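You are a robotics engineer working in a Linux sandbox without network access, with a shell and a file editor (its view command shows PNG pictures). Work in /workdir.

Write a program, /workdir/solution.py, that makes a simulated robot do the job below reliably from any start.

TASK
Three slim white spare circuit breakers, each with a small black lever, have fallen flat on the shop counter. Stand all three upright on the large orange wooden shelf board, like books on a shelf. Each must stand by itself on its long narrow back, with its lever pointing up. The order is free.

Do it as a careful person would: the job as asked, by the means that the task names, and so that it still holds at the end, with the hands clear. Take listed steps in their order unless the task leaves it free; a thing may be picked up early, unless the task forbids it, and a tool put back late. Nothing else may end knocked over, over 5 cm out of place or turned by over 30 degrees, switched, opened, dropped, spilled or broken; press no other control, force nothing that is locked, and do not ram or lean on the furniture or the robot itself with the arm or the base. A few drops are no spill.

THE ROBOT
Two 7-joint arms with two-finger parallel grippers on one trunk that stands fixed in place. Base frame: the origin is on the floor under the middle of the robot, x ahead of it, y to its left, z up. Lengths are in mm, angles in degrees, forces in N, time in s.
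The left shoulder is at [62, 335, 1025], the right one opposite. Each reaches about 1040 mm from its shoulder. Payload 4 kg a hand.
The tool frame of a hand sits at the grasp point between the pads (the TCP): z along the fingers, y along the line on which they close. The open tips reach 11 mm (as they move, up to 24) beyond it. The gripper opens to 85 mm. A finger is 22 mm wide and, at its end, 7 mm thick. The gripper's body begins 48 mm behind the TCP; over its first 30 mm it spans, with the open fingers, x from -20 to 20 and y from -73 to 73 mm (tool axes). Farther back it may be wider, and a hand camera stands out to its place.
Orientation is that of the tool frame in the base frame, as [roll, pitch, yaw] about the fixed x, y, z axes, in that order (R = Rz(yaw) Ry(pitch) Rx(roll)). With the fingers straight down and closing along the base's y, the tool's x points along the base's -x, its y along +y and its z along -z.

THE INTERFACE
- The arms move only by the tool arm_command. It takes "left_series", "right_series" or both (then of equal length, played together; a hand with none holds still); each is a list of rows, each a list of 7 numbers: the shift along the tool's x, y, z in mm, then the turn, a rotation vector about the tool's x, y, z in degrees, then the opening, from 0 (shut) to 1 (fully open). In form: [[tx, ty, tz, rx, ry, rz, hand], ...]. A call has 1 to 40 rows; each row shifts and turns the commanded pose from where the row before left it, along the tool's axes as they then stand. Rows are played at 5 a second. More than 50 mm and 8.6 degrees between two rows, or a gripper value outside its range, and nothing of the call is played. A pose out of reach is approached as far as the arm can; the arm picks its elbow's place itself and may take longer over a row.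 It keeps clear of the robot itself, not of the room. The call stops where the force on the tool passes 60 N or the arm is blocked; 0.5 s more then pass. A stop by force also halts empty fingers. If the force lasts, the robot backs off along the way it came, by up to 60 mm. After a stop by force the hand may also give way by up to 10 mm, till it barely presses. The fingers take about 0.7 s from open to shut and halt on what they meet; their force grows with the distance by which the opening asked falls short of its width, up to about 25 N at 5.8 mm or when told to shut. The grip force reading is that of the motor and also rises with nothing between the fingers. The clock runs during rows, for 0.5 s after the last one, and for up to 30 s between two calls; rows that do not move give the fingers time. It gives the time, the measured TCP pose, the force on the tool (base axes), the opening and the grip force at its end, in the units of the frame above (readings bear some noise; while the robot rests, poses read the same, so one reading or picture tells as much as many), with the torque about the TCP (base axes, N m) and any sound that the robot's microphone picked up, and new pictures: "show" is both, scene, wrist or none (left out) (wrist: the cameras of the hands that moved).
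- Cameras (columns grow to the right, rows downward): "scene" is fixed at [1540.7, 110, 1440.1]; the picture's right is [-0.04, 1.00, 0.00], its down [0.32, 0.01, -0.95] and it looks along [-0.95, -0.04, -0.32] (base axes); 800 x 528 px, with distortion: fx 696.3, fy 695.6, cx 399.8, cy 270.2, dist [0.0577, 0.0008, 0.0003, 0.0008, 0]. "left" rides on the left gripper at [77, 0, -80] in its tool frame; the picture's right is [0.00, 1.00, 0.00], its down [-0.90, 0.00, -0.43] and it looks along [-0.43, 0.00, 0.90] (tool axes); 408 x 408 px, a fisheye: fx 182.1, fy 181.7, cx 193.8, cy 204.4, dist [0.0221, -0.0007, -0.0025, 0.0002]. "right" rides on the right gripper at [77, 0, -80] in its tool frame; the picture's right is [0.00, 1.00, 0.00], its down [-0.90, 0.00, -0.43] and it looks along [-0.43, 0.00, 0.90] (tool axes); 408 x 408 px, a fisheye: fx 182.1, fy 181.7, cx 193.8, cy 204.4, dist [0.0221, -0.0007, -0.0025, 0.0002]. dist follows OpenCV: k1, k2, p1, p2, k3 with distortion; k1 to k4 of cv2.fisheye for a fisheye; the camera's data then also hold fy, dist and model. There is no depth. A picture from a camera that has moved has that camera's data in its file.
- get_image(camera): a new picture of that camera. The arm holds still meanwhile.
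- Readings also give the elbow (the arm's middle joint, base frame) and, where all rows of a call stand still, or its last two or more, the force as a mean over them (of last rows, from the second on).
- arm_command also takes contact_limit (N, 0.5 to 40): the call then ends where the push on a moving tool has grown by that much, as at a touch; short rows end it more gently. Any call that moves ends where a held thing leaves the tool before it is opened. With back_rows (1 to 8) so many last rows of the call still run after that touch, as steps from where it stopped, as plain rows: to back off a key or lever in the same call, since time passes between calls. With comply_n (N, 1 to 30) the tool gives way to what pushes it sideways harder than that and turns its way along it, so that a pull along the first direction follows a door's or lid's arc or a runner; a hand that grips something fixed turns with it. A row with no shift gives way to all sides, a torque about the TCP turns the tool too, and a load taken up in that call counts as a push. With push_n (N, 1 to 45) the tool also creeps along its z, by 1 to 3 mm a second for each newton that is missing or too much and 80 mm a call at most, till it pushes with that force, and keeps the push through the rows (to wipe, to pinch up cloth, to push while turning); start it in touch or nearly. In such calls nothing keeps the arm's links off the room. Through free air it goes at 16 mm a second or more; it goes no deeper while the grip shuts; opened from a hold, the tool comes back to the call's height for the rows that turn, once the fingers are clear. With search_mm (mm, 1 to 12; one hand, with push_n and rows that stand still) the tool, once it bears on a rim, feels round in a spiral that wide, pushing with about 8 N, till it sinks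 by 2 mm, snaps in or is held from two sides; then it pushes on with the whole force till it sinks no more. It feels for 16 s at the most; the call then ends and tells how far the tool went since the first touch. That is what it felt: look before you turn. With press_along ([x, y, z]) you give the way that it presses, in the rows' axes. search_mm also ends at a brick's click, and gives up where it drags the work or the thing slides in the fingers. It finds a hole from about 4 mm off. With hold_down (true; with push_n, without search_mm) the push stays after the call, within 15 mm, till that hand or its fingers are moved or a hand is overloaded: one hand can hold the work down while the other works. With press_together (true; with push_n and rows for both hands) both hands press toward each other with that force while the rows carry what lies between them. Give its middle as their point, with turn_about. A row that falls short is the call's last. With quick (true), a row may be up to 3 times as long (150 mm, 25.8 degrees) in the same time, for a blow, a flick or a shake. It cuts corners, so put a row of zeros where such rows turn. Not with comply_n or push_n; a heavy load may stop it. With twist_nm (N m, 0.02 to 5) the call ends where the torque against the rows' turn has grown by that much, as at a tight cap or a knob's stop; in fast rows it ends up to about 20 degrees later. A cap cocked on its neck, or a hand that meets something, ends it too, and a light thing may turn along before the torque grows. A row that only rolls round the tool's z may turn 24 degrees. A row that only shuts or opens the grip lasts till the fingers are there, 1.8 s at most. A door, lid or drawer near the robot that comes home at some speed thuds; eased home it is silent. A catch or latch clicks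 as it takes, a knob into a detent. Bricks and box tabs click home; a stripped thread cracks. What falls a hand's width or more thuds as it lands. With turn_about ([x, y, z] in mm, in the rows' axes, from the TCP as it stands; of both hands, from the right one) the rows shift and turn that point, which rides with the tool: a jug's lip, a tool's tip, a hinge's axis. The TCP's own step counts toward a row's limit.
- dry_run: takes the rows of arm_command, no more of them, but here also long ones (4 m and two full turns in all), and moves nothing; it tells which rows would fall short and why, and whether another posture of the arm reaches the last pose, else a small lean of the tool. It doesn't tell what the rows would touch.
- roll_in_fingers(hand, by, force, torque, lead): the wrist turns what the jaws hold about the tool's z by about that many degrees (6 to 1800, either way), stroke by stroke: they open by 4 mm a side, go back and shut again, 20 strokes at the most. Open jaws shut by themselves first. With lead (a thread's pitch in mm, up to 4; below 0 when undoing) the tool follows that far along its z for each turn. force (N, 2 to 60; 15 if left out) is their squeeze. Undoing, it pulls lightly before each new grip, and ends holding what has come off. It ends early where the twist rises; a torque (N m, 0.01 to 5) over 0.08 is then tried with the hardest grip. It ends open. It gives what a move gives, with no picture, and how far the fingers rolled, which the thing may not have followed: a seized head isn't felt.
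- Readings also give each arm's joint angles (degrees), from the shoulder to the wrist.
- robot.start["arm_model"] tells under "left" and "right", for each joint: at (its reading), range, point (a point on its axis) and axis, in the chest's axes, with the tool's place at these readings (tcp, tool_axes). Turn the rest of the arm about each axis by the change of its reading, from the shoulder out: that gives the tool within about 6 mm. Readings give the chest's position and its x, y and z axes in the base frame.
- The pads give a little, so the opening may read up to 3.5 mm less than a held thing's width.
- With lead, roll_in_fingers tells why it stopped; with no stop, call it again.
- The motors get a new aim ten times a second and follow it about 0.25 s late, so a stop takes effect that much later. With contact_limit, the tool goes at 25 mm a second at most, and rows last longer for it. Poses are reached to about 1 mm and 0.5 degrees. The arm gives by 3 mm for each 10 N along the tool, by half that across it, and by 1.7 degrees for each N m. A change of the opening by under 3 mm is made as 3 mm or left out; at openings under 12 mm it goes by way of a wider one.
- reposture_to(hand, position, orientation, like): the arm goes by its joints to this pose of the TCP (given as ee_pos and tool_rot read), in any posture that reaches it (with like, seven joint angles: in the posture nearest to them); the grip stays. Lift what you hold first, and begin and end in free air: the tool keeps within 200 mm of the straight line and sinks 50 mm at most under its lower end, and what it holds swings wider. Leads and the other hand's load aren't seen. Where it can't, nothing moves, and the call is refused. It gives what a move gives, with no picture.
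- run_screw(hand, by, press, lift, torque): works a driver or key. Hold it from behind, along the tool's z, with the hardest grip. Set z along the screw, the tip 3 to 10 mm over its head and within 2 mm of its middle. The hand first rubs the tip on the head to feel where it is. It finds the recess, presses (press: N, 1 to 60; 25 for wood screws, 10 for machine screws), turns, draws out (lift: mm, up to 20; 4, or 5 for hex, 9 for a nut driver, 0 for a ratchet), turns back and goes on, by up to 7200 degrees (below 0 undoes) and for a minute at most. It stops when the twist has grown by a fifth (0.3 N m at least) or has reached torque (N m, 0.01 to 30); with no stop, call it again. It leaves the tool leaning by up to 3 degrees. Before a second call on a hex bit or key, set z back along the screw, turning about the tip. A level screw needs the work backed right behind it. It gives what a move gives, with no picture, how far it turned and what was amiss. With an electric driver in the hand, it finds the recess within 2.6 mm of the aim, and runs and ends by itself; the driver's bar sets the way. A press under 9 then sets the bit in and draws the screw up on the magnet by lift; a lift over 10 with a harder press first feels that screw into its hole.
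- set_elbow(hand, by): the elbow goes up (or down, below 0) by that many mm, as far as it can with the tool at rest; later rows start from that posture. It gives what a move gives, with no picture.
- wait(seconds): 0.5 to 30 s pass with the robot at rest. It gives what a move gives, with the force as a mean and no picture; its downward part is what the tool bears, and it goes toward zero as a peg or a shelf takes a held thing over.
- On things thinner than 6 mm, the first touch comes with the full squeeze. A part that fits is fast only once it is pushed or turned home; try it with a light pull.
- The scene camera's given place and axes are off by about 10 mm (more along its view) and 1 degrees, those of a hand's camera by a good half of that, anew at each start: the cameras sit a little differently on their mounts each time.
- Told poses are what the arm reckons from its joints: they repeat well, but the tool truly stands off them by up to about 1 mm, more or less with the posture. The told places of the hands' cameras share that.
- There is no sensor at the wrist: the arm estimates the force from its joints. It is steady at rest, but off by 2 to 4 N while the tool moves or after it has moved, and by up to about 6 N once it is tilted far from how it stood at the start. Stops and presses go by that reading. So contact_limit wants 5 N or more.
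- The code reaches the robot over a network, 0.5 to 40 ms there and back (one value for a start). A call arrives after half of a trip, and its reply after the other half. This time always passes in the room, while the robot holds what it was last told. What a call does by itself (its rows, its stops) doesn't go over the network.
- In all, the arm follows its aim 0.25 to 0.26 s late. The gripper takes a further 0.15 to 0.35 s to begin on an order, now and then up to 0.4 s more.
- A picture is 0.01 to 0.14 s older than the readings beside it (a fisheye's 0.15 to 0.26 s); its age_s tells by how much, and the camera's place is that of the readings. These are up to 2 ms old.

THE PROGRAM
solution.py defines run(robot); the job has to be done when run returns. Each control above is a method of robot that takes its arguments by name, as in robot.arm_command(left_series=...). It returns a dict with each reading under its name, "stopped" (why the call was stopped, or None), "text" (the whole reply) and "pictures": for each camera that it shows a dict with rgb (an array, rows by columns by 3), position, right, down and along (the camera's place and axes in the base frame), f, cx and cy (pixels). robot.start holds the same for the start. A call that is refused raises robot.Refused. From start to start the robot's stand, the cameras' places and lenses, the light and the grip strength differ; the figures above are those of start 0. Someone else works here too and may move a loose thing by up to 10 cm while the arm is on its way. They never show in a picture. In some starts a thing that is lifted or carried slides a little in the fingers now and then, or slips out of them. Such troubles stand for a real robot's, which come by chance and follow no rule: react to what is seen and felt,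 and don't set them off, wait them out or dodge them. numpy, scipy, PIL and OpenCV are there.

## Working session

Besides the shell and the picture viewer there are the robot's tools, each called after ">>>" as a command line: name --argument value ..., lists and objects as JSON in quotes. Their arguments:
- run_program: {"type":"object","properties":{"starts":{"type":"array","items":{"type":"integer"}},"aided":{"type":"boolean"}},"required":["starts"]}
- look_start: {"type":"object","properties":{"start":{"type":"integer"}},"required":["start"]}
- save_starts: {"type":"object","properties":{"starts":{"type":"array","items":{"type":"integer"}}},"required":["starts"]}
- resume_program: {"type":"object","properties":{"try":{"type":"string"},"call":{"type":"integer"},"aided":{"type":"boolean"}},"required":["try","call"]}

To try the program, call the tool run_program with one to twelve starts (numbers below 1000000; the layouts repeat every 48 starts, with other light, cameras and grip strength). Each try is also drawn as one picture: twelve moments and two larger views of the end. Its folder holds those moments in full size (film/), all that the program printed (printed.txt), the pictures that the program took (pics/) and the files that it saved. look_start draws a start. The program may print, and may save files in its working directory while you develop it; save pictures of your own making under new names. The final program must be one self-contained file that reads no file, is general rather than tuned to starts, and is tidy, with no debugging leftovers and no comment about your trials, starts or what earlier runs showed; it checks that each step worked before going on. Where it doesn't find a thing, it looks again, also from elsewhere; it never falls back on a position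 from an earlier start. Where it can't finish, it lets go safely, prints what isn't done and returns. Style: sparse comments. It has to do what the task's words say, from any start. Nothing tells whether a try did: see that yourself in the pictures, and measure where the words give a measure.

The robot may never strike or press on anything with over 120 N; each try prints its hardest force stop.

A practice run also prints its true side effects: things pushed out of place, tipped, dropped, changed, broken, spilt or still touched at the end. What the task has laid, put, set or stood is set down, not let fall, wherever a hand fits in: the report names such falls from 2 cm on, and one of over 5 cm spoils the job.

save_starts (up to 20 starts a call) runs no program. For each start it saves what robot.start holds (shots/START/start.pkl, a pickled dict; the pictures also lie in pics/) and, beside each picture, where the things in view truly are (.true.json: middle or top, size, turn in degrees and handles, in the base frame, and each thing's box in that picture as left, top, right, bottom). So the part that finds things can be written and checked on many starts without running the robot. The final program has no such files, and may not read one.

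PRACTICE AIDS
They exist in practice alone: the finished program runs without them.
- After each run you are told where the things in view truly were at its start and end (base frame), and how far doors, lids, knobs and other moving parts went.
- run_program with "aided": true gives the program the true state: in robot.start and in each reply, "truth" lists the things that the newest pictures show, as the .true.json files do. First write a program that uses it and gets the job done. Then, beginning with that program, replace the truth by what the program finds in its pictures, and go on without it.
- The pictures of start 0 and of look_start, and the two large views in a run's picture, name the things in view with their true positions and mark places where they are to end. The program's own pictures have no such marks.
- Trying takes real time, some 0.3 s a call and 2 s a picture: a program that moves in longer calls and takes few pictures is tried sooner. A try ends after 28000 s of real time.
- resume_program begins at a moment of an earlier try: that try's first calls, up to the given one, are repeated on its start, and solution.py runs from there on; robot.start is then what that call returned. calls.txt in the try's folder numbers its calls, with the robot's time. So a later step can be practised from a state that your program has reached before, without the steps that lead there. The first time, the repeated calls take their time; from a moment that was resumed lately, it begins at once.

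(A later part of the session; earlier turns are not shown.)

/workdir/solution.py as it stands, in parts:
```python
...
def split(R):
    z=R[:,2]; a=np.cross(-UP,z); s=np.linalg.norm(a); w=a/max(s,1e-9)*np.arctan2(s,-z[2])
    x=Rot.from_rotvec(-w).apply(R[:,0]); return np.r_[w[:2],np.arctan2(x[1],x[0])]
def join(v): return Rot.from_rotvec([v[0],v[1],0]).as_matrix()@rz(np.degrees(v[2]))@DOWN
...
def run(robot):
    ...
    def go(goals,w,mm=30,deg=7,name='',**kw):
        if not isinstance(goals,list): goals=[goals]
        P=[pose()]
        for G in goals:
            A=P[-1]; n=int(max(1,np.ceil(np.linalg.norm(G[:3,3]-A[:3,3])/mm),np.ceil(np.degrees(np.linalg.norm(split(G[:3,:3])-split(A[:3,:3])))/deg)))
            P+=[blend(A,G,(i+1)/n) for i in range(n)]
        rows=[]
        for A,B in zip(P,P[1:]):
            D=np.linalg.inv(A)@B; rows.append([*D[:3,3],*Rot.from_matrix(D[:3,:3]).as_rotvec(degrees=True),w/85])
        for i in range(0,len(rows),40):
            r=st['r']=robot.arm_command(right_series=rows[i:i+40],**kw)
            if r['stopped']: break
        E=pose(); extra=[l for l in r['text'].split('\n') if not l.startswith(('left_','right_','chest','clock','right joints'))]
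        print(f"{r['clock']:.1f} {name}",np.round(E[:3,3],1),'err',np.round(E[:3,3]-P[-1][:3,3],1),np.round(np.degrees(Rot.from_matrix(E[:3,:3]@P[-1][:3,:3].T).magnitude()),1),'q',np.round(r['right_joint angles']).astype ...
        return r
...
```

>>> run_program --starts '[1]' --aided true

```text
start 1: the program ran to its end; ended at 143 s after 96 calls; force stops 0; side effects: none; picture: runs/006_start1/film.png
truly, at the start (base frame, mm): spare breaker middle [800.0, -56.0, 1069.0], turned -90.0 degrees; veneered shelf board middle [748.0, 355.0, 1084.0], turned -130.0 degrees; spare breaker middle [750.0, -196.0, 1069.0], turned -90.0 degrees; spare breaker middle [600.0, -236.0, 1069.0], turned -90.0 degrees; drill bit middle [548.0, 173.0, 1063.0], turned -160.0 degrees; screw case middle [514.0, 3.0, 1074.0], turned -130.0 degrees; drill bit middle [611.0, 125.0, 1063.0], turned -130.0 degrees; bit pack middle [643.0, -6.0, 1065.0], turned -125.0 degrees; wire coil middle [545.0, -475.0, 1085.0], turned -70.0 degrees
truly, at the end (base frame, mm): spare breaker middle [652.0, 241.0, 1128.0], turned 50.0 degrees; veneered shelf board middle [748.0, 356.0, 1084.0], turned -130.0 degrees; spare breaker middle [678.0, 271.0, 1128.0], turned 50.0 degrees; spare breaker middle [703.0, 302.0, 1128.0], turned 50.0 degrees; bit pack middle [643.0, -6.0, 1065.0], turned -125.0 degrees; screw case middle [514.0, 3.0, 1074.0], turned -130.0 degrees; drill bit middle [611.0, 125.0, 1063.0], turned -130.0 degrees; drill bit middle [548.0, 173.0, 1063.0], turned -160.0 degrees; screw bag middle [539.0, 582.0, 1080.0], turned -125.0 degrees; wall plug bag middle [683.0, 585.0, 1107.0], turned -130.0 degrees; plywood offcut middle [746.0, 367.0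, 1068.0], turned -132.0 degrees
truly, parts that move: first bar clamp release slides from 0 (shut) to 5 (open) mm: -0 at the start, -0 to -0 on the way, -0 at the end
ed in row 8 (right hand): the force on the tool changed by as much as was asked; the commanded pose now lies on the row's line, as far along as the tool got
114.2 open [ 640.3 -206.8 1083.6] err [0.  0.  0.1] 0.0 q [ 40  20  15  92  42  46 -77] w 85.1 0.0 F [-0.7, -1.5, 2.1] 
115.1 up [ 639.3 -206.5 1142.4] err [-0.5  0.2 -0.4] 0.3 q [ 39  18  13  84  38  54 -68] w 85.1 0.1 F [0.2, -0.2, 0.3] 
     afterH [631.0, -206.0, 1069.0] -115.0 90 [1060.0, 1078.0]
119.6 hoverN [ 617.9 -234.  1131.2] err [ 0.4  1.  -0.8] 0.4 q [   3   26   14   66  -35   82 -103] w 85.1 0.0 F [1.4, -1.4, 2.6] 
     hoverN [631.0, -206.0, 1069.0] -115.0 90 [1060.0, 1078.0]
120.7 narrow [ 617.9 -234.1 1131.9] err [ 0.  -0.1  0.7] 0.0 q [   3   26   14   66  -35   82 -103] w 62.5 0.0 F [1.0, -1.0, 2.3] 
123.2 down [ 617.4 -235.3 1087. ] err [-0.1 -0.3  0. ] 0.3 q [  3  26  14  74 -36  75 -99] w 62.5 0.0 F [1.1, -0.4, 2.4] 
124.9 close [ 617.7 -234.8 1087.5] err [0.2 0.2 0.5] 0.5 q [  3  26  14  74 -36  75 -98] w 44.4 25.0 F [1.3, 0.0, 4.3] 
     gripN [631.0, -206.0, 1069.0] 68.0 90 [1060.0, 1078.0]
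126.2 lift [ 617.5 -235.  1116.6] err [ 0.  -0.  -0.4] 0.3 q [   3   25   14   69  -36   79 -101] w 44.4 25.2 F [1.6, 0.2, -1.2] 
     liftN [631.0, -207.0, 1098.0] -154.0 90 [1089.0, 1107.0]
134.9 carry [ 640.7  225.3 1170.4] err [ 0.7 -1.  -1.6] 0.5 q [ 35  34 -10  66  -7  22  15] w 44.4 25.0 F [-0.7, -0.6, 3.0] 
     carryN [652.0, 240.0, 1139.0] 50.0 1 [1102.0, 1176.0]
137.3 set [ 640.3  226.1 1159.9] err [ 0.3 -0.2  4.9] 0.2 q [ 35  34 -10  68  -7  20  15] w 44.4 25.1 F [-0.5, -1.9, 5.7] stopped in row 8 (right hand): the force on the tool changed by as much as was asked; the commanded pose now lies on the row's line, as far along as the tool got stopped in row 8 (right hand): the force on the tool changed by as much as was asked; the commanded pose now lies on the row's line, as far along as the tool got
     setN [652.0, 241.0, 1129.0] 50.0 1 [1092.0, 1165.0]
138.4 open [ 640.3  226.2 1159.8] err [ 0.   0.1 -0.1] 0.0 q [ 35  34 -10  68  -7  20  15] w 70.3 0.1 F [-0.4, -2.0, 5.0] 
139.5 back [ 612.   192.8 1204.3] err [-0.5 -0.2 -0.5] 0.1 q [ 33  27 -12  72  -8  23  15] w 85.1 0.0 F [-0.2, -0.1, 3.0] 
     afterN [652.0, 241.0, 1128.0] 50.0 0 [1092.0, 1164.0]
142.6 survey [ 621.9  -49.2 1279.6] err [ 1.9  0.8 -0.4] 0.4 q [24 22 -1 46 -3 77  5] w 85.1 0.0 F [0.4, -2.2, 2.8] 
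     end [652.0, 241.0, 1128.0] 50.0 0 [1092.0, 1164.0]
     end [652.0, 241.0, 1128.0] 50.0 0 [1092.0, 1164.0]
```

View /workdir/runs/006_start1/film.png

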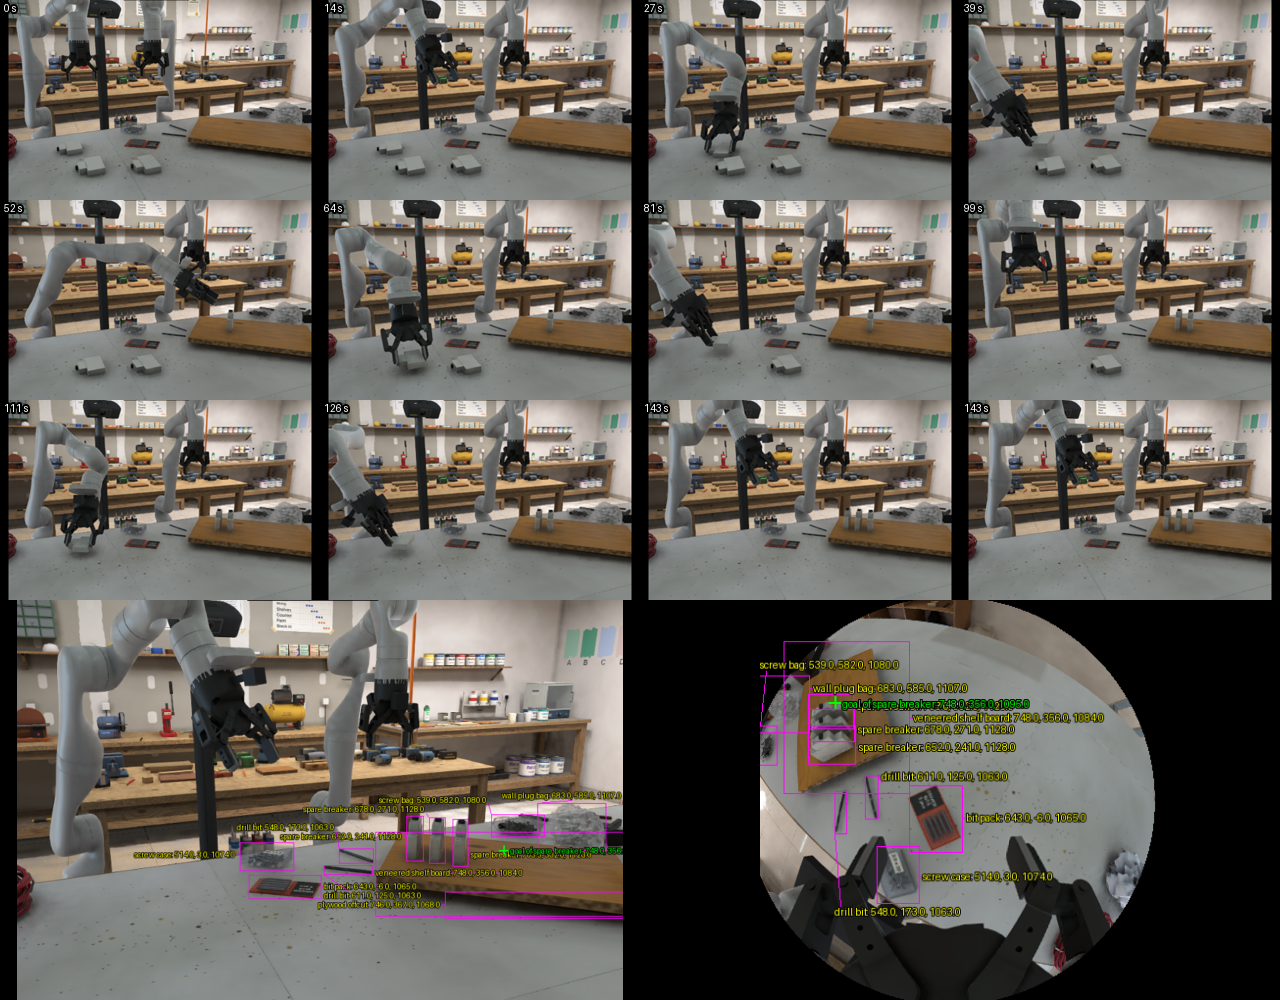

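```bash
cd /workdir; cut -c1-170 runs/006_start1/printed.txt | head -36
```

```text
9.6 survey [ 243.5 -145.2 1257.4] err [-336.5   74.8  -22.6] 152.7 q [ -71   20 -114   78  -11  103  110] w 85.1 0.2 F [1.3, -0.9, 1.9] 
     survey1 [600.0, -236.0, 1069.0] -90.0 90 [1060.0, 1078.0]
14.1 survey [ 619.4  -50.4 1281.1] err [-0.6 -0.4  1.1] 0.2 q [  7  26 -40  45  21  79  -6] w 85.1 0.1 F [0.2, -1.2, 2.1] 
     survey2 [800.0, -56.0, 1069.0] -90.0 90 [1060.0, 1078.0]
15.8 survey [ 580.2 -220.8 1279.4] err [ 0.2 -0.8 -0.6] 0.6 q [ -3  18 -33  49  21  91 -22] w 85.1 0.0 F [0.2, 0.2, 2.0] 
     survey1 [600.0, -236.0, 1069.0] -90.0 90 [1060.0, 1078.0]
17.6 hoverH [ 593.6 -233.2 1132.7] err [-0.6 -0.7 -0.1] 0.3 q [-13   6 -33 102  30  33 -38] w 85.1 0.1 F [0.5, -0.6, 3.2] 
     hoverH [600.0, -236.0, 1069.0] -90.0 90 [1060.0, 1078.0]
20.3 down [ 609.4 -232.4 1083.3] err [0.2 0.1 0.5] 0.4 q [ -8  10 -28 107  42  26 -50] w 85.1 0.1 F [-0.8, -1.5, 1.7] 
21.8 close [ 608.8 -232.3 1082.9] err [-0.4  0.2  0.1] 0.4 q [ -7  10 -28 107  43  26 -52] w 65.1 24.8 F [-1.4, -1.3, 3.5] 
22.9 lift [ 609.8 -232.2 1102.9] err [0.6 0.3 0.1] 0.4 q [ -9   9 -30 104  38  29 -45] w 65.1 24.8 F [-0.6, -1.3, 0.8] 
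     liftH [600.0, -236.0, 1089.0] -111.0 89 [1079.0, 1098.0]
24.8 carry [ 639.5 -207.  1102.9] err [-0.3 -0.3  0.1] 0.3 q [ 13  21 -23  89  57  58 -84] w 65.1 24.7 F [-0.2, -1.1, 0.2] 
     carryH [630.0, -206.0, 1089.0] -151.0 90 [1080.0, 1098.0]
27.3 set [ 640.5 -207.  1082.9] err [ 0.7 -0.3  3.1] 0.3 q [ 14  22 -22  91  58  56 -87] w 65.1 24.7 F [-1.5, -1.2, 3.3] stopped in row 8 (right hand): the force on the t
28.6 open [ 640.5 -206.9 1083.1] err [0.  0.1 0.2] 0.6 q [ 14  22 -22  90  58  56 -86] w 85.1 0.0 F [-0.8, -0.8, 2.5] 
29.5 up [ 639.  -207.2 1142.7] err [-0.8 -0.5 -0.1] 0.3 q [ 13  20 -24  83  52  62 -77] w 85.1 0.1 F [-0.3, -1.2, 1.3] 
     afterH [630.0, -206.0, 1069.0] -114.0 90 [1060.0, 1078.0]
33.0 hoverN [ 617.5 -235.1 1132.6] err [0.5 0.1 0.6] 0.3 q [ -19   28  -24   65  -16   77 -114] w 85.1 0.1 F [0.9, -0.7, 1.3] 
     hoverN [630.0, -206.0, 1069.0] -114.0 90 [1060.0, 1078.0]
34.3 narrow [ 617.6 -235.3 1132.6] err [ 0.1 -0.2  0. ] 0.1 q [ -19   28  -24   65  -16   77 -114] w 62.5 0.0 F [0.6, -0.4, 1.7] 
36.6 down [ 616.7 -235.  1086.7] err [-0.3  0.2 -0.3] 0.4 q [ -20   28  -24   72  -17   69 -110] w 62.5 0.1 F [0.4, -0.5, 2.5] 
37.9 close [ 617.2 -235.2 1087.2] err [0.2 0.  0.2] 0.4 q [ -19   28  -24   71  -17   70 -110] w 44.0 24.8 F [0.1, -0.5, 1.4] 
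     gripN [631.0, -206.0, 1069.0] 142.0 90 [1060.0, 1078.0]
39.2 lift [ 616.8 -235.4 1116.9] err [-0.2 -0.2 -0.1] 0.4 q [ -19   28  -23   67  -17   74 -112] w 44.0 24.5 F [2.2, 0.5, 0.8] 
     liftN [630.0, -206.0, 1099.0] 68.0 90 [1090.0, 1108.0]
47.1 carry [ 688.9  288.4 1170.8] err [-2.5  0.8 -1.2] 0.3 q [ 31  49 -35  42  31  34  -6] w 44.0 24.6 F [-1.0, -1.6, 3.2] 
     carryN [700.0, 303.0, 1138.0] 50.0 1 [1102.0, 1175.0]
49.4 set [ 691.7  287.7 1160.4] err [0.3 0.1 5.4] 0.6 q [ 31  49 -34  44  31  32  -7] w 44.0 24.5 F [-0.4, -1.3, 8.5] 
     setN [703.0, 302.0, 1128.0] 50.0 0 [1092.0, 1164.0]
51.2 open [ 691.5  287.8 1160.3] err [-0.2  0.1 -0.1] 0.2 q [ 31  49 -34  44  31  32  -7] w 70.3 0.1 F [0.2, -2.0, 4.1] 
52.3 back [ 664.9  253.6 1199.4] err [ 1.2 -1.  -5.9] 0.5 q [ 27  42 -35  51  29  32  -7] w 85.1 0.1 F [0.2, -0.4, 3.3] 
     afterN [703.0, 302.0, 1128.0] 50.0 0 [1092.0, 1164.0]
56.4 survey [ 579.4 -220.4 1281.9] err [-0.6 -0.4  1.9] 0.4 q [  2  18 -25  47  17  93 -20] w 85.1 0.1 F [0.4, 0.9, 1.1] 
     survey1 [750.0, -196.0, 1069.0] -90.0 90 [1060.0, 1078.0]
58.6 hoverH [ 744.6 -192.4 1132. ] err [ 0.4  0.1 -0.8] 0.1 q [  5  26 -19  75  34  41 -37] w 85.1 0.0 F [-1.0, -1.7, 1.6] 
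```

```bash
cd /workdir; python3 - <<'EOF'
s=open('solution.py').read()
s=s.replace("return np.r_[w[:2],np.arctan2(x[1],x[0])]","return np.r_[w[:2],(np.arctan2(x[1],x[0])+2.7)%(2*np.pi)-2.7]")
s=s.replace("not l.startswith(('left_','right_','chest','clock','right joints'))","not l.startswith(('left_','right_','chest','clock','right joints','stopped'))").replace("r['stopped'] or ''","(r['stopped'] or '').replace('the force on the tool changed by as much as was asked; the commanded pose now lies on the row','touch')[:130]")
open('solution.py','w').write(s)
EOF
```

```text
(no output)
```

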